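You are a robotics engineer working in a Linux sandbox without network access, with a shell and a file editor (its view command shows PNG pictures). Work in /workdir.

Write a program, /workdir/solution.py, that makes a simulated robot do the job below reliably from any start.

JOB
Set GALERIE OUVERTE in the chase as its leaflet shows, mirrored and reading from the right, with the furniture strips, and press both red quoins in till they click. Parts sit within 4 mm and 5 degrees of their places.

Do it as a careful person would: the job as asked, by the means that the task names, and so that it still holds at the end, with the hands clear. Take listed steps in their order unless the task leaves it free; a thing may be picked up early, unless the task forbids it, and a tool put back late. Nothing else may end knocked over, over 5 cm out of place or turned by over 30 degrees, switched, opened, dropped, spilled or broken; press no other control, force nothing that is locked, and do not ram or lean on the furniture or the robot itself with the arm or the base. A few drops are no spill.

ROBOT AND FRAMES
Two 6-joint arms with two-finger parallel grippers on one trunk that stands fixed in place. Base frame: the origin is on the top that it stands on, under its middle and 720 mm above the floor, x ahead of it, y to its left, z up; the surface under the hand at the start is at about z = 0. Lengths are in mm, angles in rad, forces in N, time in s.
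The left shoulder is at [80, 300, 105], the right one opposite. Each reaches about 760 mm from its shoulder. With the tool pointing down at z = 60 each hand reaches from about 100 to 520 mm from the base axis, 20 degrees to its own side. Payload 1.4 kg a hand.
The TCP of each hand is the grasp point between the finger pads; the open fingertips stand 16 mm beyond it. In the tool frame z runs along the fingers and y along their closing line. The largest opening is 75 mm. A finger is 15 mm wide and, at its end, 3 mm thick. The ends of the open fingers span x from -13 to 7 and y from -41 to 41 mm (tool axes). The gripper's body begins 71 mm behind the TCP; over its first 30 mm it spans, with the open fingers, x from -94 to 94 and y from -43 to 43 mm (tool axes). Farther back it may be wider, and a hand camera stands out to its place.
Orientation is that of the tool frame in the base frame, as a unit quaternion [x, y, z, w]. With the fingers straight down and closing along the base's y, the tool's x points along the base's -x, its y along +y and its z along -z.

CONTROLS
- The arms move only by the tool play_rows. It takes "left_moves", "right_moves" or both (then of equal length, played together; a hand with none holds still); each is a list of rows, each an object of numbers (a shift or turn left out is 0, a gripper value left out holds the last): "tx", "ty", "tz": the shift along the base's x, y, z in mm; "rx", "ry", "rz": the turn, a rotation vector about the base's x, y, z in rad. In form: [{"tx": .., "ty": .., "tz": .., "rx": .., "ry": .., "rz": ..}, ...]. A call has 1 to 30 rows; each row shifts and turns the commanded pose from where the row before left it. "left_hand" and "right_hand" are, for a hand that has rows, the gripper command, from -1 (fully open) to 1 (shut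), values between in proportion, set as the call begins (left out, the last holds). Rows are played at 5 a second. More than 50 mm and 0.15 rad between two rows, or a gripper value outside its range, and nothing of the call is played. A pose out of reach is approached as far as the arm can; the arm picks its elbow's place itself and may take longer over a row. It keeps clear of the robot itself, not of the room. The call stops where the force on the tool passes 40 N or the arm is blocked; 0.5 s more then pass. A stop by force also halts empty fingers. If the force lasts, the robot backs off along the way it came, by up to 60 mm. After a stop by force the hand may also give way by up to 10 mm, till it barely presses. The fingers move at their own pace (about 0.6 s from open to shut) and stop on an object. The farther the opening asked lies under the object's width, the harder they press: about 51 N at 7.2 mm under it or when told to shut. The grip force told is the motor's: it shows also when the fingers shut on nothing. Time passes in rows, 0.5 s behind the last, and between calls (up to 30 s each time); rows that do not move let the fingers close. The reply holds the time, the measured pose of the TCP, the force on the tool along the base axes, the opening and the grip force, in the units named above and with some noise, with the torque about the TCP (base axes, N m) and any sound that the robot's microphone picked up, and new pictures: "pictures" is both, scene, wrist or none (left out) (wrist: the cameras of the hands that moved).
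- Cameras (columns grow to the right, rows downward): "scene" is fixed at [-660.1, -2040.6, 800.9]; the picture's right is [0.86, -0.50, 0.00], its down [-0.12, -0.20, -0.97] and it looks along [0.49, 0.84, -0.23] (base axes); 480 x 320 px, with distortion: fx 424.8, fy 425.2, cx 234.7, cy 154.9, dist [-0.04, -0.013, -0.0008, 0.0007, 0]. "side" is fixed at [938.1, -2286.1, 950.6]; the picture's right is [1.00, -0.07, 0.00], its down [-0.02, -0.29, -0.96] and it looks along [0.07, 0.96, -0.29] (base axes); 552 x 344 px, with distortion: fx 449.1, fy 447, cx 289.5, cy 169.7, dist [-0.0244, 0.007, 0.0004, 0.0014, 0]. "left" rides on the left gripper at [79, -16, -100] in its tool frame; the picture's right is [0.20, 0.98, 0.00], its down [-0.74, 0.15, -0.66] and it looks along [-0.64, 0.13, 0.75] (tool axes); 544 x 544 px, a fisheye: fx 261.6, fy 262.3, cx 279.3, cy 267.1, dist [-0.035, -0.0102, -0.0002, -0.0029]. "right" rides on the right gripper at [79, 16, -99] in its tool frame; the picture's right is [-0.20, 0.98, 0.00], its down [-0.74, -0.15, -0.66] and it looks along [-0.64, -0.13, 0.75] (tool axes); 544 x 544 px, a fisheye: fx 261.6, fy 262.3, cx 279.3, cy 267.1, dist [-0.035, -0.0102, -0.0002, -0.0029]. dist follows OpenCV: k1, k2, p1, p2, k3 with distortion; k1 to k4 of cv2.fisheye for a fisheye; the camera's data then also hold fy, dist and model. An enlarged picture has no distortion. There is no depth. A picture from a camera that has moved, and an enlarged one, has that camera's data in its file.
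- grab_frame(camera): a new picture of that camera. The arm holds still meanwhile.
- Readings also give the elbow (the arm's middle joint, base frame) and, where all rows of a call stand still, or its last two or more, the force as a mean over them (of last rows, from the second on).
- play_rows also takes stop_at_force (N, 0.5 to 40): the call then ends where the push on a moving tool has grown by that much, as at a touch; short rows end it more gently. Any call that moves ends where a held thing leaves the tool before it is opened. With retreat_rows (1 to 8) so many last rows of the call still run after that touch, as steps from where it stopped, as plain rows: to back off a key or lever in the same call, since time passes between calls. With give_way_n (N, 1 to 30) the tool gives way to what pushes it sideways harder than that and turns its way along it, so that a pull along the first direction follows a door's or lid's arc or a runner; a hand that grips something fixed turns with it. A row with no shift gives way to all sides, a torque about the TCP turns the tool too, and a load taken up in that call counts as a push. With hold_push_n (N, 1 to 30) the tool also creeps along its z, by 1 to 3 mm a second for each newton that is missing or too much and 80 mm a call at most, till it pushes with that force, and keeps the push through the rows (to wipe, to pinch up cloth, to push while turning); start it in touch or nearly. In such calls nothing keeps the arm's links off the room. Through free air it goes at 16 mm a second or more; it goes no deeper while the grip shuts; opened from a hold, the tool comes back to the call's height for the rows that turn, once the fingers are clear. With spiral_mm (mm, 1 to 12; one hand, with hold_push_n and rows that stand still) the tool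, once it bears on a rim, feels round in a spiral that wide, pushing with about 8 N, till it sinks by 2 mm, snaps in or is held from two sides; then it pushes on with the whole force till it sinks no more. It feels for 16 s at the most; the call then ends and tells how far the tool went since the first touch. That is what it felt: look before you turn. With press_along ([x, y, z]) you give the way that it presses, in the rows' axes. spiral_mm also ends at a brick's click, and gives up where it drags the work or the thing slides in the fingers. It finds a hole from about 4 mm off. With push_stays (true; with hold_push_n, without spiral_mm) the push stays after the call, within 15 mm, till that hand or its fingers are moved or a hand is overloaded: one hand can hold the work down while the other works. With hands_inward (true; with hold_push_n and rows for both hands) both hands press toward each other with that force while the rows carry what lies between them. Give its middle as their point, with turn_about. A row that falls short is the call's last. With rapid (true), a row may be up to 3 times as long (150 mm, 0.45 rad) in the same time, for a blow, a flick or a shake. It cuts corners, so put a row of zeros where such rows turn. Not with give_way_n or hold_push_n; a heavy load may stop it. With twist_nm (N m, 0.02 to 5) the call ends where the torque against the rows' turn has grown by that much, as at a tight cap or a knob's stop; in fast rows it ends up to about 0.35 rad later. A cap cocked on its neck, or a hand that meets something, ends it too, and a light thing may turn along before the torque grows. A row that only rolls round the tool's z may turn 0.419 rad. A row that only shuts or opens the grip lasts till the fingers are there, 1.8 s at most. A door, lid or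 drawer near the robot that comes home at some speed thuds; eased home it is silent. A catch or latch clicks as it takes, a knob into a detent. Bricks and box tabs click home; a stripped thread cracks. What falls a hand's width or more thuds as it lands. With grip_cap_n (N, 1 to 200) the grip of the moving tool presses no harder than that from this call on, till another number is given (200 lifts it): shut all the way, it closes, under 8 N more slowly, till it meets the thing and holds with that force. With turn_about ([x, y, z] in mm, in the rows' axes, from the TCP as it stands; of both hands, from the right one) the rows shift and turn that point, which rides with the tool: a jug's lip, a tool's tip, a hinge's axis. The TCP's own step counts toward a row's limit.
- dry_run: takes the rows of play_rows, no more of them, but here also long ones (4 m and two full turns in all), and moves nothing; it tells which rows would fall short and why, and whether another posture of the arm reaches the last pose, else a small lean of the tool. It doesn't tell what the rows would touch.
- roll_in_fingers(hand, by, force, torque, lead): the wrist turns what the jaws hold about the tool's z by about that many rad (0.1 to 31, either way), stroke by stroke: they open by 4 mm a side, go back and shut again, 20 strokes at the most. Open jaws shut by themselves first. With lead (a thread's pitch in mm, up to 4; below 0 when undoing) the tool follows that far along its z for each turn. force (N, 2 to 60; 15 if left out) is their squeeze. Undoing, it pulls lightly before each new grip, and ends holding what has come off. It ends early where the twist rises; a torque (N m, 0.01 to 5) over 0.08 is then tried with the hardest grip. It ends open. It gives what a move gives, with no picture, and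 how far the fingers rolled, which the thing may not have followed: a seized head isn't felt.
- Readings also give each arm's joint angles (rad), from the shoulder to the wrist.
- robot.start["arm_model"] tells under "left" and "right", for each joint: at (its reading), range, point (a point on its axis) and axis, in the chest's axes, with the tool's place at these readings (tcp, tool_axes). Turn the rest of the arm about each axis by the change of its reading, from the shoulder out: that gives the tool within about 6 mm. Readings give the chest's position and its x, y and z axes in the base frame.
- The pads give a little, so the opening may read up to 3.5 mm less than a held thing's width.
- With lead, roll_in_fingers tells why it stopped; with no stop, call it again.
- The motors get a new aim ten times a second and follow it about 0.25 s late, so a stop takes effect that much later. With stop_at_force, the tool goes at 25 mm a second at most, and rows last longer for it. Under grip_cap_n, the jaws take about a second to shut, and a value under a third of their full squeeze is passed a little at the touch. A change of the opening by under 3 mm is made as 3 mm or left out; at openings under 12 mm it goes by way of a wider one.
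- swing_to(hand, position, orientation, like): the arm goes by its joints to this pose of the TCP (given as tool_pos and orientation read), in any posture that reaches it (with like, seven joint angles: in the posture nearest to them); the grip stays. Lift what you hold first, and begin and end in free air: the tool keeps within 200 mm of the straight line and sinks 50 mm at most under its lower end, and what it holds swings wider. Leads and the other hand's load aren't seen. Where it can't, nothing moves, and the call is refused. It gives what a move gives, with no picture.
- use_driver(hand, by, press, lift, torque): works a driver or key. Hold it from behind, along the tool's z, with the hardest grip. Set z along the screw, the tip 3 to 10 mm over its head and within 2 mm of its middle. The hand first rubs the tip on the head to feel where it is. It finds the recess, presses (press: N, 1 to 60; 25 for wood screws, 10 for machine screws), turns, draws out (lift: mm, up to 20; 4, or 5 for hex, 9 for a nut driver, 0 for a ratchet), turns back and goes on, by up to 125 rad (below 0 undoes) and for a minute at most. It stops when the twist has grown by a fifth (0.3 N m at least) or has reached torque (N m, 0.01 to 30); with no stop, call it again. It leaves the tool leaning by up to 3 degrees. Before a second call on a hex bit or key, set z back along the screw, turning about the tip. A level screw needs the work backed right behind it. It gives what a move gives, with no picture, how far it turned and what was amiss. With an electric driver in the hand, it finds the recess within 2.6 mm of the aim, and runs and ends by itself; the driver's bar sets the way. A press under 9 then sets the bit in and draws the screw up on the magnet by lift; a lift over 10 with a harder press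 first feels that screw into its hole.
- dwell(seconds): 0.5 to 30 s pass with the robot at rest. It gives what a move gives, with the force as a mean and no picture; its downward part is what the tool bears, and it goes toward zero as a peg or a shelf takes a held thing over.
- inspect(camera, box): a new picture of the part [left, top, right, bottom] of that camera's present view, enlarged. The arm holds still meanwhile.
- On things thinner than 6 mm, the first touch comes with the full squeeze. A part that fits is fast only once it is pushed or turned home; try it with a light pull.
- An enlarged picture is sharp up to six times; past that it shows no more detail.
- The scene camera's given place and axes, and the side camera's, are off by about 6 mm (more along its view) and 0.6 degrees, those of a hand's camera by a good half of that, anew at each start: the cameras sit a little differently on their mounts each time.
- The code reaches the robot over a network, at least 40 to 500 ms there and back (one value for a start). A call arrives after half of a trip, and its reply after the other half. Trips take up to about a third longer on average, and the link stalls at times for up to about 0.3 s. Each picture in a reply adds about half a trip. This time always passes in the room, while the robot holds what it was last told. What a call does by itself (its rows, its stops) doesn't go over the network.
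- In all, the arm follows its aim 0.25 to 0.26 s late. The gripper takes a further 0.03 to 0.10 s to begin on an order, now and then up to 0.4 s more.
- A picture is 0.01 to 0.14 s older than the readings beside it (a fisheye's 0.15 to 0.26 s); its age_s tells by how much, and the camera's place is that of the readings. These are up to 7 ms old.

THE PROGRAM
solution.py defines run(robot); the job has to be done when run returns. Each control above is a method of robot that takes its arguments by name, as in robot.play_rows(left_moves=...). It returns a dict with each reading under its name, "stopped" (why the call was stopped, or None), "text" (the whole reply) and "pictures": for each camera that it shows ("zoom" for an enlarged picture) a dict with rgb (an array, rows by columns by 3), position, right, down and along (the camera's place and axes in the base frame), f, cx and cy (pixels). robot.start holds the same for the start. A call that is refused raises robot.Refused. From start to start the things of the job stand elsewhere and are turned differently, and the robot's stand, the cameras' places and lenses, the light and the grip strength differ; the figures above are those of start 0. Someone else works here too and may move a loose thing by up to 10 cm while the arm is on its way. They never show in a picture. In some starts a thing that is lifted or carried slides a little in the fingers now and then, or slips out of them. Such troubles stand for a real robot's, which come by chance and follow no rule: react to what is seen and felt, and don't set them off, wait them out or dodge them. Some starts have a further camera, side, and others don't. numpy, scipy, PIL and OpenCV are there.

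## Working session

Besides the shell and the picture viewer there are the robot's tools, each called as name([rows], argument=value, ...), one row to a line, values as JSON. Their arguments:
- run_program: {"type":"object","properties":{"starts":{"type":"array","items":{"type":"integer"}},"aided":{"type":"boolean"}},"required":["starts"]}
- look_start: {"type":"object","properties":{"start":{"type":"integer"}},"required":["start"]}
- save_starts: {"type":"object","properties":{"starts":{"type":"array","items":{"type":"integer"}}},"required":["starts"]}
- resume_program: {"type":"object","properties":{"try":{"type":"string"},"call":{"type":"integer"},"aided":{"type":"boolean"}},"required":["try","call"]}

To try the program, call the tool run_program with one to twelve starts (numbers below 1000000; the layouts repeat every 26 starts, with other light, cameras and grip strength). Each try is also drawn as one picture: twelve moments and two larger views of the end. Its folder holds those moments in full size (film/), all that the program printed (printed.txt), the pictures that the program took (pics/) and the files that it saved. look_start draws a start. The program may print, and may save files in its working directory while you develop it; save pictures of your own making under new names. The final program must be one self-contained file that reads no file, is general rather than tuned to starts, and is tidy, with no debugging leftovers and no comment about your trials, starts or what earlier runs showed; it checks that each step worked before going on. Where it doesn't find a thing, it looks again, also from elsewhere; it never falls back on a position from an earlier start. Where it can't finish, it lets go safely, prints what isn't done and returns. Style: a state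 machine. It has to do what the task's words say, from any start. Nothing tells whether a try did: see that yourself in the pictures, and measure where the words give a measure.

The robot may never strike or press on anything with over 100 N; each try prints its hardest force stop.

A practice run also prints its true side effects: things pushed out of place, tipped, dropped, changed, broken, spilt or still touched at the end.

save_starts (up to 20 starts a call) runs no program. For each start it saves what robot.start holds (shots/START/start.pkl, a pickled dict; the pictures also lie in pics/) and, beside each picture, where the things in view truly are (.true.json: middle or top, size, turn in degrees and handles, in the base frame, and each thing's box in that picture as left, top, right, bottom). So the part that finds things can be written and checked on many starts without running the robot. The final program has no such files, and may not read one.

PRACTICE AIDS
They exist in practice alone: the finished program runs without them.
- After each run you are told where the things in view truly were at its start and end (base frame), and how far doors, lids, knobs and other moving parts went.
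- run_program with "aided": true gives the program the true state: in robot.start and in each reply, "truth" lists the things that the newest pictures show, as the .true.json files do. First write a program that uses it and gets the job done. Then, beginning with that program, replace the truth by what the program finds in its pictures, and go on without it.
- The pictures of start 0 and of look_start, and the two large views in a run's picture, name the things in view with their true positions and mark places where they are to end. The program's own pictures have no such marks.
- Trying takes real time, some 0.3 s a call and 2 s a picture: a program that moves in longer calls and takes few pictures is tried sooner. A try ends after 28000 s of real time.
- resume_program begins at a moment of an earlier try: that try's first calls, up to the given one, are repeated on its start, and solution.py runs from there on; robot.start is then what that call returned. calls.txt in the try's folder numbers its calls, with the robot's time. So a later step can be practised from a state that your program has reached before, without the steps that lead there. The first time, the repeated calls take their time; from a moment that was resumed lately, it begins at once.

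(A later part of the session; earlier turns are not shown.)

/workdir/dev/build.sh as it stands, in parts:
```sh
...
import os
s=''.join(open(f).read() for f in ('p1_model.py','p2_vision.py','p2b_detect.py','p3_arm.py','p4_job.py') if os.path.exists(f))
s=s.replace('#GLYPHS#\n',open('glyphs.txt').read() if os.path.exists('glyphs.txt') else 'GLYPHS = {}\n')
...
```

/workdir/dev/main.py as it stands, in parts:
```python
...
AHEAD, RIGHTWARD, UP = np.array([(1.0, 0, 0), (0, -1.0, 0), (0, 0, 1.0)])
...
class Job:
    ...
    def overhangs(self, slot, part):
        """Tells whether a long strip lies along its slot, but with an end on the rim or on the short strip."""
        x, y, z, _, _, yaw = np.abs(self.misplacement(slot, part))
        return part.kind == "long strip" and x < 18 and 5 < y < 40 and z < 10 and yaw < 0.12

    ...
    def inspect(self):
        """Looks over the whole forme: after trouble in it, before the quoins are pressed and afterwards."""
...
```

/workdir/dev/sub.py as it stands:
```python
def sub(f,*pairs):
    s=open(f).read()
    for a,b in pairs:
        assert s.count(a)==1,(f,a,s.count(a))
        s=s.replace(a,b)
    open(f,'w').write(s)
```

```bash
cd /workdir/dev; sed -n 1400,1900p main.py
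```

```text
        arm = self.arm
        if arm.has_lost_hold():
            raise Trouble(f"the {arm.held.kind} has slipped out of the fingers")
        if not ran:
            if tool is not None and "out of reach" in arm.reply["text"]:
                arm.unreached.append(tool)
            raise Trouble(arm.reply["stopped"] or "the hand has not got to its goal")

    def head_for(self, tool, pace):
        """Goes as near to a pose as the arm can."""
        self.expect(self.arm.fly(tool, pace) or not self.arm.reply["stopped"])

    def rise(self, height):
        if self.arm.tool[2, 3] < height - 6:
            self.head_for(at_height(self.arm.tool, height), 15)

    def travel(self, tool, opening=None):
        self.rise(min(tool[2, 3], TRAVEL_HEIGHT))
        self.expect(self.arm.fly(tool, 40, opening), tool)

    def carry(self, tool, height=CARRY_HEIGHT):
        """Lifts the held part's underside to a height and brings the tool to a pose.

        It goes in an arch, as far as the arm reaches, since the part may slide and swing on the way.
        """
        arm = self.arm

        def raised(base):
            lift = 4 + 0.12 * arm.held.size.max()
            return next(filter(arm.reaches, (shifted(base, z=share * lift) for share in (1, 0.7, 0.4))), base)
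        self.rise(raised(shifted(arm.tool, z=height - arm.held.foot[2]))[2, 3])
        self.head_for(raised(tool), 30)
        self.expect(arm.fly(tool, 30), tool)

    def carry_to(self, place):
        """Brings the held part over a place on the board, and higher up if it is turned over on the way."""
        height = CARRY_HEIGHT + 8 * abs(tilt_of(place) - tilt_of(self.arm.held.pose))
        self.carry(shifted(place, z=height - BOARD_TOP) @ inverse(self.arm.grip), height)

    def overview(self, spot, yaw):
        """Goes high over a spot with open fingers, leaning outward to spare the wrist's range."""
        outward = np.r_[spot[:2] - self.arm.pivots[0, :2], 0]
        lean = turn(0.15 * np.cross(outward, UP) / length(outward))
        for inward, height in ((0, 115), (0, 95), (30, 90), (60, 90), (100, 90)):
            place = np.r_[spot[:2], height] - inward * outward / length(outward)
            tool = pose(place) @ lean @ turn(yaw * UP) @ DOWN
            if self.arm.reaches(tool, 0.05):
                return self.travel(tool, FULL_OPENING)
        raise Trouble("there is no way to look from above")

    def creep(self, tool, pace, tolerance=None):
        """Moves slowly to a pose among the things; gives how far the tool ends from it."""
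        self.expect(self.arm.move(tool, pace), tool)
        if tolerance:
            self.expect(self.arm.settle(tool, tolerance))
        return difference(self.arm.tool, tool)[:3]

    def release(self, room):
        arm, part = self.arm, self.arm.held
        arm.held = None
        self.expect(arm.set_fingers(arm.width + room))
        self.rise(max(TRAVEL_HEIGHT - 6, part.corners()[:, 2].max() + TIP + 12))
        return part

    def place_nearby(self):
        """A free place on the board, not yet tried, that the working hand can put its part on."""
        arm, part, hold = self.arm, self.arm.held, inverse(self.arm.grip)
        for attitude in ways_down(hold):
            for place in free_places(self.scene, part, attitude, part.pose):
                is_new = all(length((place - other)[:2, 3]) > 40 for other in self.tried_places)
                if is_new and access(self.scene, arm, part, tips_over_board(place, hold), hold):
                    return place
        raise Trouble("there is no free place on the board")

    def setting_pose(self, shove, height, tilt=0.0):
        """The tool's pose with the held part this far beyond its slot and over the chase's floor."""
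        slot = self.slot
        step = np.r_[shove * slot.shove - GAP * slot.push + height * UP, tilt * np.cross(UP, slot.shove)]
        return self.scene.chase.pose @ nudged(self.route.goal, step) @ inverse(self.arm.grip)

    # ---- looking

    def view(self):
        reply = self.robot.grab_frame(camera=self.arm.side)
        return self.arm.view_in(reply["pictures"][self.arm.side])

    def look(self, unsure=None, lost=None):
        """Takes a picture, and brings the scene, the tool's pose and the grip up to date.

        unsure is a part that may have slid from where it is thought to be, and lost a kind of part
        that may lie anywhere and anyhow.
        """
        arm, scene, view = self.arm, self.scene, self.view()
        held = [arm.held] if arm.held else []
        found = scene.locate(view, held)
        if not found:
            raise Trouble("the picture doesn't show the things that it should")
        arm.learn(view.pose @ inverse(arm.mount))
        if unsure:
            before = unsure.pose
            found[unsure] = best_fit(view, scene.without(unsure), unsure, [(before, SLID, 0)])
            if found[unsure].share < 0.5:
                unsure.pose = before
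        if arm.held:
            found[arm.held] = self.measure_grip(view)
        scene.forget_missing(view, held, found)
        scene.discover(view, held, lost)
        return view, found

    def look_at_chase(self, unsure=None):
        was = self.scene.chase
        view, found = self.look(unsure)
        if self.scene.chase is not was:
            raise Trouble("the chase is not where it was")
        return view, found

    def measure_grip(self, view):
        """Finds how the held part sits between the fingers, where it may have slid or swung."""
        arm, axes = self.arm, np.abs(self.arm.tool[:3, :3])
        loose = np.r_[axes @ (4, 0.6, 4), axes @ (0.012, 0.1, 0.012)]
        guesses = [(arm.tool @ arm.grip, GRIPPED, 0.0)]
        guesses += [(arm.tool @ pose((x, 0, z)) @ turn((0, swing, 0)) @ arm.grip, loose,
                     0.16 if x or z or swing else 0.08) for x, z, swing in SLIDES]
        found = best_fit(view, self.scene.things, arm.held, guesses, 0.84)
        if found.share > 0.5:
            arm.grip = inverse(arm.tool) @ arm.held.pose
        arm.held.pose = arm.tool @ arm.grip
        return found

    def confirm(self, part):
        """Makes sure from close by that a loose part is what it was taken for, and lies where and how it was seen."""
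        scene, planned = self.scene, lie_of(part)
        view, found = self.look(part)
        if part in scene.loose:
            others, quality, is_upright = scene.without(part), found[part].quality, tilt_of(planned) < 0.1
            is_doubtful = quality < (0.85 if part.kind == "quoin" else 0.5)     # only a stripe tells a quoin's top
            fallen = search_fallen(view, others, part.kind, part.centre, 8) if is_doubtful else []
            family = (list(LETTER_WIDTH) if part.is_letter else [part.kind], 8)
            read = (fallen or (part.is_letter and is_upright)) and identify(view, others, part.foot, [family], fallen)
            if read and not is_alike(read, part):
                scene.forget(part)
                scene.add(read)
                raise Trouble(f"what was taken for the {part.kind} looks otherwise from close by")
            if read and quality < 0.5:
                part.pose = read.pose
            elif quality < (0.5 if is_upright else 0.25):
                scene.forget(part)
        if part not in scene.loose or length(difference(lie_of(part), planned) * (1, 1, 1, 0, 0, 60)) > 8:
            raise Trouble(f"the {part.kind} is not where it was")

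    # ---- judging

    def needed(self):
        return Counter(slot.kind for slot in self.slots if not slot.part)

    def at_hand(self):
        return Counter(part.kind for part in self.scene.loose)

    def missing(self):
        """The kinds of thing that are still needed and whose whereabouts are not known."""
        return list(self.needed() - self.at_hand()) + ["chase"] * (not self.scene.chase)

    def lost(self):
        """The kind of part that the present slot needs, if none is known."""
        return self.slot.kind if self.slot and not self.slot.part and self.slot.kind in self.missing() else None

    def misplacement(self, slot, part):
        """How far a part is off a slot, as a shift and a turn in the chase's frame."""
        error = difference(inverse(self.scene.chase.pose) @ lie_of(part), slot.place)
        error[5] = wrap(error[5], np.pi if part.kind in BAR_SIZE else 2 * np.pi)
        return error

    def is_within(self, slot, part, shift, angle, lean=0.1):
        """Tells whether a part lies on the chase's floor, this near to a slot."""
        error = self.misplacement(slot, part)
        return error[2] < 5 and length(error[:2]) < shift and abs(error[5]) < angle and length(error[3:5]) < lean

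    def overhangs(self, slot, part):
        """Tells whether a long strip lies along its slot, but with an end on the rim or on the short strip."""
        x, y, z, _, _, yaw = np.abs(self.misplacement(slot, part))
        return part.kind == "long strip" and x < 18 and 5 < y < 40 and z < 10 and yaw < 0.12

    def is_pushable(self, slot, part):
        """Tells whether a push can bring a part home.  A strip may lean on the ridges of the quoins' seats."""
        is_near = self.is_within(slot, part, 18, 0.25, 0.6 if "strip" in part.kind else 0.25)
        return part.kind != "quoin" and (is_near or self.overhangs(slot, part))

    def is_home(self, slot):
        error = self.misplacement(slot, slot.part)[:3]
        if slot.kind == "quoin":
            return slot.clicked or (self.is_within(slot, slot.part, 3.5, 0.06) and abs(error[1]) < 1.3)
        return self.is_within(slot, slot.part, 3.2, 0.045) and -error @ slot.shove < 2.8 and -error @ slot.push < 1.6

    def correct(self, slot, axes):
        """Takes a slot's part to lie flat, and at its place along and about some of the chase's axes."""
        chase, step = self.scene.chase.pose, -self.misplacement(slot, slot.part) * axes
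        slot.part.pose = chase @ nudged(inverse(chase) @ lie_of(slot.part), step)

    def fill(self, slot, part):
        self.scene.forget(part)
        self.scene.set.append(part)
        slot.part = part

    def reopen(self, slot, is_seen):
        self.scene.set.remove(slot.part)
        if is_seen:
            self.scene.add(slot.part)
        slot.part, slot.checked, slot.clicked = None, False, False

    # ---- states

    def find_board(self):
        """Finds the board with both cameras, and ties both arms to its frame."""
        read, seen = [], []
        for arm, side in zip(self.arms.values(), (-1, 1)):
            self.arm, camera = arm, None
            arm.unlearn()
            for x, y in np.roll(BOARD_VIEWS, -self.board_searches, axis=0):
                self.overview(np.array([x, side * y]), 0.0)
                view = self.view()
                eye, camera = view.eye[:2], camera_over_board(view)
                if camera is not None:
                    break
            else:
                raise Trouble("the board is not to be seen")
            read.append(complex(*eye))
            seen.append(camera)
        on_board = [complex(*camera[:2, 3]) for camera in seen]
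        yaw = np.angle((read[1] - read[0]) / (on_board[1] - on_board[0]))
        middle = np.mean(read) - np.exp(1j * yaw) * np.mean(on_board)
        self.scene = Scene(MODELS["board"].at(flat(middle.real, middle.imag, 0, yaw)))
        for arm, camera in zip(self.arms.values(), seen):
            arm.learn(self.scene.board.pose @ camera @ inverse(arm.mount))
        self.surveys, self.board_searches = 0, self.board_searches + 1
        return State.SURVEY

    def survey(self):
        """Looks over the board until all that is needed is found, from other places each time."""
        ahead, outward, yaw = SURVEYS[self.surveys]
        self.surveys += 1
        misread = self.at_hand() - self.needed()
        self.scene.loose = [part for part in self.scene.loose if part.kind not in misread]
        for side, (x, y) in itertools.product((-1, 1), ((-45, 270), (60, 270), (35, 130), (-45, 90))):
            if self.missing():
                self.use(self.arms["right" if side < 0 else "left"])
                self.overview(apply(self.scene.board.pose, (x + ahead, side * (y + outward), 0)), -side * yaw)
                self.look(lost=self.lost() if self.tries or self.surveys > 1 else None)
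        return State.CHOOSE

    def choose(self):
        """Picks the next slot, a part for it and the way to bring it there."""
        scene = self.scene
        self.slot = slot = next((slot for slot in self.slots if not slot.checked), None)
        may_survey = self.surveys < len(SURVEYS)
        if not scene.chase:
            return State.SURVEY if may_survey else State.FINISH
        if not slot or self.doubts_forme:
            return State.INSPECT
        if slot.part:
            return State.CHECK
        if (self.lost() and may_survey) or (self.missing() and not self.surveys):
            return State.SURVEY
        parts = sorted((part for part in scene.loose if part.kind == slot.kind),
                       key=lambda part: length(part.centre - scene.chase.centre))
        if parts and self.is_pushable(slot, parts[0]):
            self.fill(slot, parts[0])
            return State.CHECK
        self.route = next(filter(None, (route_for(scene, self.arms, part, slot) for part in parts)), None)
        if self.route:
            self.surveys = 0
            return State.PICK
        scene.loose = [part for part in scene.loose if part not in parts]
        return State.SURVEY if may_survey else State.FINISH

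    def pick(self):
        """Goes over the route's part, makes sure of it and grips it."""
        route, scene, part = self.route, self.scene, self.route.part
        self.use(route.arm)
        arm = self.arm
        self.travel(hover_over(part, lie_of(part), route.hold), route.opening)
        self.confirm(part)
        if not scene.chase:
            raise Trouble("the chase is not where it was")
        if not opening_for(scene, part, lie_of(part), route.hold):
            raise Trouble(f"there is no room for the fingers at the {part.kind}")
        scene.forget(part)
        if length(self.creep(lie_of(part) @ route.hold, 12, (1.5, 1.5, 1.5))) > 5:
            raise Trouble(f"the fingers don't get down beside the {part.kind}")
        arm.width = width_held(part, route.hold)
        self.expect(arm.set_fingers(0))
        if abs(arm.opening + 0.7 - arm.width) > 2.5:
            self.expect(arm.set_fingers(route.opening))
            raise Trouble(f"the fingers have not shut on the {part.kind}")
        squared = difference(inverse(arm.tool) @ part.pose, inverse(route.hold)) * (1, 0, 1, 0, 1, 0)
        arm.held, arm.grip, self.tried_places = part, nudged(inverse(route.hold), squared), []
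        return State.SET if route.into_chase else State.PUT_ASIDE

    def put_aside(self):
        """Stands the held part on a free place of the board."""
        arm = self.arm
        self.tried_places.append(self.route.goal)
        self.carry_to(self.route.goal)
        _, found = self.look()
        if found[arm.held].share < 0.45:
            self.scene.unexplained = []     # what shows is the part itself, held otherwise than thought
        goal = tips_over_board(self.route.goal, inverse(arm.grip))
        is_free = self.scene.is_free(arm.held.at(goal).corners(15))
        if not is_free or not access(self.scene, arm, arm.held, goal, inverse(arm.grip), 0):
            raise Trouble("the place on the board won't do")
        early = self.creep(goal @ inverse(arm.grip), 12, (3, 3, 1.5))[2]
        if early > 11:
            raise Trouble(f"the {arm.held.kind} doesn't get down to the board")
        if early > 4:
            self.creep(shifted(goal, z=early - 2) @ inverse(arm.grip), 12)
        part = self.release(12)
        self.tries += 1
        if quarters_of(goal):
            return State.RECOVER
        part.pose = come_to_rest(part)
        self.scene.add(part)
        return State.CHOOSE

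    def set(self):
        """Lowers the held part beside its slot, shoves it against its neighbour and lets go."""
        arm, slot, tool = self.arm, self.slot, self.setting_pose
        self.carry(tool(-BACK_OFF, CARRY_HEIGHT - BOARD_TOP - FLOOR))
        self.look_at_chase()
        slide = difference(arm.grip, inverse(self.route.hold))
        if abs(slide[2]) > 5 or abs(slide[4]) > 0.13 or ("strip" not in slot.kind and abs(slide[0]) > 4.5):
            raise Trouble(f"the {slot.kind} has slid in the fingers")
        back, before = BACK_OFF, self.slots[self.slots.index(slot) - 1]
        if arm.held.is_letter and before.kind in LETTER_WIDTH:
            back += max(0.0, -self.misplacement(before, before.part)[:3] @ slot.shove)
        self.creep(tool(-back, LETTER_HEIGHT + 3, slot.tilt), 12, (1.2, 1.2, 3))
        if self.creep(tool(-back, slot.entry + 0.5, slot.tilt), 9, (1.5, 1.5, 1.5 if slot.entry else 3))[2] > 5:
            raise Trouble(f"the {slot.kind} meets something on its way down")
        self.creep(tool(slot.slack + BEYOND, slot.entry + 0.5, slot.tilt), 4)
        if slot.kind == "quoin":
            self.line_up_quoin()
        elif slot.entry and self.creep(tool(slot.slack + BEYOND - 1, -1.5), 5, (9, 9, 5))[2] > 7.5:
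            raise Trouble(f"the {slot.kind} doesn't go in")
        self.fill(slot, self.release(12 if slot.kind == "quoin" else 4))
        slot.part.pose = at_height(lie_of(slot.part), slot.rest_height)
        return State.CHECK

    def line_up_quoin(self):
        """Holds the quoin just over the two ridges of its seat, and centres it between them."""
        if self.creep(self.setting_pose(0.5, 5), 5, (9, 9, 2.5))[2] > 4:
            raise Trouble("the quoin doesn't go in")
        self.look_at_chase()
        self.expect(self.arm.settle(self.setting_pose(-1, 5), (5, 0.4, 1.5)))

    def check(self):
        """Looks how the part lies: it is at home, or wants a push, or has to be taken up again."""
        slot, scene, part = self.slot, self.scene, self.slot.part
        if self.arm.side == "left" or length((part.centre - self.arm.tool[:3, 3])[:2]) > 60:
            self.use(self.arms["right"])
            self.overview(part.centre, 0.8)
        view, found = self.look_at_chase(part)
        seen, foot = part, (*part.centre[:2], slot.rest_height)
        if found[part].share <= 0.6 or found[part].quality < 0.5:
            seen = identify(view, scene.without(part), foot, [([part.kind], 15)], least_gain=0)
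        self.unclear_looks = 0 if seen else (self.unclear_looks + 1) % 3
        if self.unclear_looks:
            raise Trouble(f"the {part.kind} doesn't show clearly")
        if not seen and not scene.may_be_there(view, [], part):
            self.reopen(slot, False)
            raise Trouble(f"the {part.kind} is not in its slot")
        part.pose = (seen or part).pose
        if slot.kind == "long strip" and self.is_pushable(slot, part) and not self.overhangs(slot, part):
            self.correct(slot, (0, 1, 0, 0, 0, 0))      # on the floor it has no play along its length
        if not self.is_home(slot) and slot.fixes < MOST_FIXES:
            slot.fixes += 1
            if self.is_pushable(slot, part):
                return State.PUSH
            if route_for(scene, self.arms, part, slot):
                self.reopen(slot, True)
                return State.CHOOSE
            raise Trouble(f"the {part.kind} is off its place, with no room for the fingers")
        slot.checked, self.tries = True, 0
        return State.CHOOSE

    def push(self):
        """Pushes the part to its stop, with the flat of the shut fingertips."""
        slot, part = self.slot, self.slot.part
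        error = self.misplacement(slot, part)[:3] * (1, 1, 0)
        way, low = slot.shove if -error @ slot.shove > 2.8 and not slot.entry else slot.push, 7
        if self.overhangs(slot, part) and error[0] > -2.5:
            way, low = np.sign(error[1]) * RIGHTWARD, 20
        lag = -error @ way
        face = slot.place[:3, 3] + error - way * (np.abs(way @ slot.place[:3, :3]) @ part.size / 2)
        room = np.inf if low > CHASE_SIZE[2] else np.abs(way[:2]) @ HOLLOW / 2 + face @ way

        def tool(advance, height):
            place = flat(*(face + advance * way + (height + TIP) * UP), way[0] * np.pi / 2)
            return self.scene.chase.pose @ place @ DOWN
        start = -min(11.0, room / 2)
        self.travel(tool(start, low + 24), 0)
        if room < 20:
            self.creep(tool(start, LETTER_HEIGHT + 2), 9, (1.2, 3, 3))
        if self.creep(tool(start, low), 9, (2.5, 2.5, 2))[2] > 8:
            raise Trouble(f"the fingertips don't get down beside the {part.kind}")
        self.creep(tool(lag - 5 + BEYOND, low), 5)
        self.correct(slot, np.r_[np.abs(way[:2]), 1, 0, 0, 1])
        self.creep(tool(lag - 5 - BACK_OFF, low + 1), 10)
        self.rise(TRAVEL_HEIGHT)
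        return State.CHECK

    def inspect(self):
        """Looks over the whole forme: after trouble in it, before the quoins are pressed and afterwards."""
        self.use(self.arms["right"])
        self.overview(apply(self.scene.chase.pose, 25 * AHEAD), 0.0)
        _, found = self.look_at_chase()
        self.doubts_forme = False
        self.amiss = [slot for slot in self.slots if slot.part and (
            not self.is_within(slot, slot.part, 3.8, 0.08)
            or (found[slot.part].sight > 30 and found[slot.part].share < 0.35))]
        for slot in self.amiss:
            if slot.rechecks < MOST_RECHECKS:
                slot.checked, slot.rechecks = False, slot.rechecks + 1
        if not all(slot.checked for slot in self.slots):
            return State.CHOOSE
        self.slot = next((slot for slot in self.slots
                          if slot.kind == "quoin" and not slot.clicked and slot.presses < MOST_PRESSES), None)
        return State.PRESS if self.slot else State.FINISH

    def press(self):
        """Presses a quoin down, harder step by step, until it clicks."""
        arm, slot = self.arm, self.slot

        def tool(height):
            return lie_of(slot.part) @ flat(0, 0, slot.part.size[2] + TIP + height, np.pi / 2) @ DOWN
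        self.travel(tool(22), 0)
        self.look_at_chase()
        self.creep(tool(5), 8, (1.5, 1.5, 3))
        arm.has_clicked, slot.presses = False, slot.presses + 1
        for depth in range(10, 60, 4):
            if not arm.move(tool(-depth), 4):
                arm.aim = shifted(arm.aim, z=-5)    # after a stop, the command is the bent arm's reading
                break
            if arm.has_clicked or arm.force[2] > 37:
                break
        arm.move(tool(0), 12)
        slot.clicked = arm.has_clicked
        self.travel(tool(35))
        if slot.clicked:
            slot.part.pose = at_height(slot.part.pose, BOARD_TOP + FLOOR)
            return State.INSPECT
        if slot.presses < MOST_PRESSES and route_for(self.scene, self.arms, slot.part, slot):
            self.reopen(slot, True)
        raise Trouble("the quoin has not clicked")

    def recover(self):
        """Gets the hand out from among the things, puts down what it holds or else looks anew."""
        arm = self.arm
        if arm.has_lost_hold():
            arm.held = None
        if arm.held:
            self.route.goal = self.place_nearby()
            return State.PUT_ASIDE
        self.rise(TRAVEL_HEIGHT)
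        if not self.scene.set and self.tries > 4 * self.board_searches:
            return State.FIND_BOARD
        self.overview(arm.tool[:3, 3], (0.0, 0.8, yaw_of(arm.tool))[self.tries % 3])
        self.look(lost=self.lost())
        return State.CHOOSE

    def finish(self):
        """Puts down what is still held, on a free place or else where the hand is, and draws both hands back."""
        arm = self.arm
        if arm.held and not arm.has_lost_hold():
            if self.tries < MOST_TRIES + 3:
                self.tried_places.append(self.place_nearby())
                self.carry_to(self.tried_places[-1])
            foot = arm.held.foot
            arm.move(shifted(arm.tool, z=height_under(self.scene.things, foot) - foot[2]), 8)
            self.release(12)
        arm.held = None
        for arm in self.arms.values():
            self.arm = arm
            self.travel(shifted(PARKED[arm.side], z=30), FULL_OPENING)
        return State.DONE

    def undone(self):
        """What is not done, in words."""
        faults = []
        for number, slot in enumerate(self.slots, 1):
            fault = ("is not set" if not slot.part else "doesn't sit in its place" if slot in self.amiss
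                     else "has not clicked" if slot.kind == "quoin" and not slot.clicked else None)
            if fault:
                faults.append(f"part {number} ({slot.kind}) {fault}")
        return faults


def run(robot):
    job, state = Job(robot), State.FIND_BOARD
    while state is not State.DONE:
        state = job.step(state)
    print("Not done: " + "; ".join(job.undone()) if job.undone() else "The forme is set and locked.")
```

```bash
cd /workdir/dev; python3 - <<'EOF'
from sub import sub
import inspect
print(inspect.getsource(sub))
EOF
cat stub.py; cat wrap.py | head -80; cat inj.py; cat dig2.sh dig3.sh dig4.sh
```

```text
def sub(f,*pairs):
    s=open(f).read()
    for a,b in pairs:
        assert s.count(a)==1,(f,a,s.count(a))
        s=s.replace(a,b)
    open(f,'w').write(s)

import sys
sys.path.insert(0,'/workdir/dev')
import wrap
def run(robot): wrap.run(robot)
"""dev wrapper: logging, look dumps, checkpoints"""
from harness import *
from dbg import *
import time,traceback
N={'look':0}
def install(robot):
    Job=M.Job
    for name in('creep','travel','rise','carry'):
        def mk(name,f):
            def g(s,target,*a,**k):
                n=robot.n
                try: return f(s,target,*a,**k)
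                finally:
                    A=s.arm
                    if robot.n>n and name!='rise': print('    %-6s c%d(%d) %s err'%(name,robot.n,robot.n-n,A.side[0]),(difference(A.tool,target)*DEG).round(1),'aim-rd',difference(A.aim,A.read)[:3].round(1),'F',A.force,'w',A.opening)
            return g
        setattr(Job,name,mk(name,getattr(Job,name)))
    look0=Job.look; view0=Job.view
    def view(s):
        v=view0(s); s._v=v; N['look']+=1; A=s.arm
        sc=s.scene
        d=dict(pic=v.picture,pose=v.pose,mount=A.mount,opening=A.opening,side=A.side,read=A.read,joints=A.joints,call=robot.n,
               things=[(t.kind,t.pose,RESTING if t is not sc.board else KNOWN) for t in sc.things] if sc else [],held=(A.held.kind,A.tool@A.grip) if A.held else None,nset=len(sc.set) if sc else 0)
        pickle.dump(d,open('l%03d.pkl'%robot.n,'wb')); return v
    def look(s,unsure=None,lost=None):
        A=s.arm; before=A.tool; old={t:t.pose for t in s.scene.things}; g0=A.grip; t0=time.process_time()
        v,q=look0(s,unsure,lost); n=sum(a for a,b,_ in q.values())
        print('  look c%d n %d %.2f innov'%(robot.n,n,sum(a*b for a,b,_ in q.values())/n),(difference(A.tool,before)*DEG).round(1),'%.1fs'%(time.process_time()-t0),
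              'low:',['%s %d %.2f'%(t.kind,a,b) for t,(a,b,_) in q.items() if a>30 and b<.6])
        if A.held: print('     held',A.held.kind,np.array(q[A.held]),(difference(A.grip,g0)*DEG).round(1))
        for t in [unsure] if unsure else []: print('     unsure',t.kind,np.array(q[t]),(difference(t.pose,old[t])*DEG).round(1))
        for t in s.scene.things:
            if t not in old: print('     NEW',t.kind,t.centre.round(0),'%.0f'%np.degrees(yaw_of(t.pose)),'up',t.pose[2,:3].round(1))
        for t in old:
            if t not in s.scene.things: print('     GONE',t.kind,t.pose[:3,3].round(0),np.array(q[t]))
        cv2.imwrite('v%03d.jpg'%robot.n,draw(v,s.scene.things+([A.held] if A.held else []))[...,::-1])
        return v,q
    Job.view=view; Job.look=look
def run(robot,**k):
    out=sys.stdout; sys.stdout=open('log.txt','w',buffering=1)
    try: r=run1(robot,**k)
    except Exception: r=traceback.format_exc(); print(r)
    sys.stdout.close(); sys.stdout=out; print(r)
def run1(robot,ck=None,upto=None,hook=None):
    robot=Proxy(robot,0); install(robot)
    if ck:
        job,state,robot.n=load(ck,robot)
        for a in job.arms.values(): a.take(robot.start)
    else: job,state=M.Job(robot),State.FIND_BOARD
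    while state is not State.DONE:
        job._v=None
        for a in job.arms.values(): a.reply={k:v for k,v in a.reply.items() if k!='pictures'}
        if state in(State.CHOOSE,State.SET,State.RECOVER,State.PRESS,State.CHECK): dump((job,state,robot.n),'ck%03d_%s.pkl'%(robot.n,state.name),robot)
        t0=time.process_time(); old=state
        print('== %s c%d t%.0f'%(state.name,robot.n,robot.t),(job.slot.kind,job.slots.index(job.slot)) if job.slot and state is not State.CHOOSE else '')
        if hook: state=hook(job,state,robot) or state
        state=job.step(state)
        if old is State.CHOOSE and state is State.PICK:
            r=job.route; print('   route',r.arm.side,r.part.kind,r.part.pose[:2,3].round(),'toolyaw %.0f'%np.degrees(yaw_of(r.part.pose@r.hold)),'open',round(r.opening),'lean %.2f'%np.arcsin((lie_of(r.part)@r.hold)[2,0]),'tilt %.1f>%.1f'%(tilt_of(r.part.pose),tilt_of(r.goal)),'chase' if r.into_chase else ('aside',r.goal[:2,3].round(),round(np.degrees(yaw_of(r.goal)))),'%.1fs'%(time.process_time()-t0))
        if old is State.CHECK and job.slot.part and job.scene.chase: print('   off slot',(job.misplacement(job.slot,job.slot.part)*DEG).round(1))
        if old is State.INSPECT and job.scene.chase and all(s.part for s in job.slots): print('   INSPECT',[s.kind for s in job.amiss],'worst',np.abs([job.misplacement(s,s.part)*DEG for s in job.slots]).max(0).round(1))
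        if upto and state is State.CHOOSE and sum(s.part is not None for s in job.slots)>=upto: break
    print('RESULT',job.undone() or 'all done','t %.0f'%robot.t)
    return '%s t %.0f'%(job.undone()[:3] or 'all done',robot.t)
"""dev fault injection for the recovery code: opens the fingers during a chosen carry"""
import wrap
from dbg import *
def drop_during(job,share):
    """the next carry lets go after this share of the way"""
    orig=job.head_for
    def head_for(tool,pace):
        A=job.arm
        if not A.held or pace!=30: return orig(tool,pace)
        del job.head_for
        at=between(A.tool,tool,share); w=A.opening
        if share: A.move(at,30)
        on=between(at,tool,min(1,45/max(length((tool-at)[:3,3]),1))) if share else at
        A.move(on,30,w+10); print('   INJECTED drop of',A.held.kind,'at about',at[:3,3].round())
        A.play([A.aim],0); job.expect(True)
    job.head_for=head_for
def random_drops(p,seed=0):
    import random
    def hook(job,state,robot):
        if not hasattr(hook,'r'): hook.r=random.Random(str(robot.start['left_tool_pos'])+str(seed))
        r=hook.r
        if state in(State.SET,State.PUT_ASIDE) and job.tries<2 and r.random()<p: drop_during(job,max(0,r.uniform(-.2,1)))
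    return hook
#!/bin/bash
# compact story of a run
for d in "$@"; do echo "=== $d"; python3 - /workdir/runs/$d/log.txt <<'PY'
import sys,re
T=open(sys.argv[1]).read(); T=T[T.index('== CHOOSE'):]; o=[]; c=''
for l in T.split('\n'):
    l=re.sub(r'\s+',' ',l).strip()
    m=re.match(r'== (\w+) c(\d+)',l)
    if m: c=m[2]
    if l.startswith('route'):
        m=re.match(r'route (\w)\w+ (.*?) \[.*lean (\S+) tilt (\S+) (\S+)',l)
        o.append('%s:%s%s%s'%(m[1],m[2][:5],'' if m[4]=='0.0>0.0' else ' '+m[4],'=>\n' if m[5]=='chase' else '~'))
    elif l.startswith('INJ'): o.append('DROP')
    elif l.startswith('NEW'): o.append('+'+re.sub(r'\. |\.\]|\[ ?',' ',l[4:].split('up')[0])+('' if re.search(r' 1\. ?\]$',l) else l.split('up')[1].replace('. ',' ')))
    elif l.startswith('GONE'): o.append('-'+l[5:].split('[')[0])
    elif l.startswith('== SURVEY'): o.append('SURV'+c)
    elif l.startswith('!!'): o.append(l[:60])
    elif re.match(r'[A-Z_]+: ',l) and 'slipped' not in l: o.append('{c%s %s}'%(c,l))
    elif l.startswith('RESULT'): o.append(l[:50])
print(re.sub(r' +',' ',' '.join(o)))
PY
done
#!/bin/bash
# only the oddities of runs
for d in "$@"; do echo "=== $d: $(/workdir/dev/dig2.sh $d | tail -n +2 | tr '\n' ' ' | sed -E 's/[rl]:[A-Za-z ]{1,5}(~|=>)//g; s/!! call [0-9]+ heard[^]]*\]/snap/g; s/RESULT all done//; s/ +/ /g' | cut -c1-${W:-600}) pushes $(grep -c '^== PUSH' /workdir/runs/$d/log.txt)"; done
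#!/bin/bash
for d in "$@"; do /workdir/dev/dig3.sh $d | sed -E 's/!! call ([0-9]+) play_rows STOPPED stopped in row [0-9]+ \((r|l)[a-z]* hand\):?/STOP\1/g; s/SURV[0-9]+ \+quoin [-0-9 ]+\+short strip [-0-9 ]+//; s/the hand has not got to its goal/short/g; s/is not where it was/moved/g; s/ the / /g'; done
```

```bash
cd /workdir/dev; python3 - <<'EOF'
from sub import sub
sub('p4_job.py',('''        way, low = slot.shove if -error @ slot.shove > 2.8 and not slot.entry else slot.push, 7
        if self.overhangs(slot, part) and error[0] > -2.5:
            way, low = np.sign(error[1]) * RIGHTWARD, 20
''','''        way, low = slot.push, 7
        if self.overhangs(slot, part) and error[0] > -2.5:
            way, low = np.sign(error[1]) * RIGHTWARD, 20        # lengthwise, with the fingertips over the rim
        elif -error @ slot.shove > 2.8 and not slot.entry:
            way = slot.shove
'''))
EOF
./build.sh; cp main.py main_v12.py; cp stub.py ../solution.py; python3 -c "import main"; awk 'length>120' main.py | wc -l
```

```text
0
```

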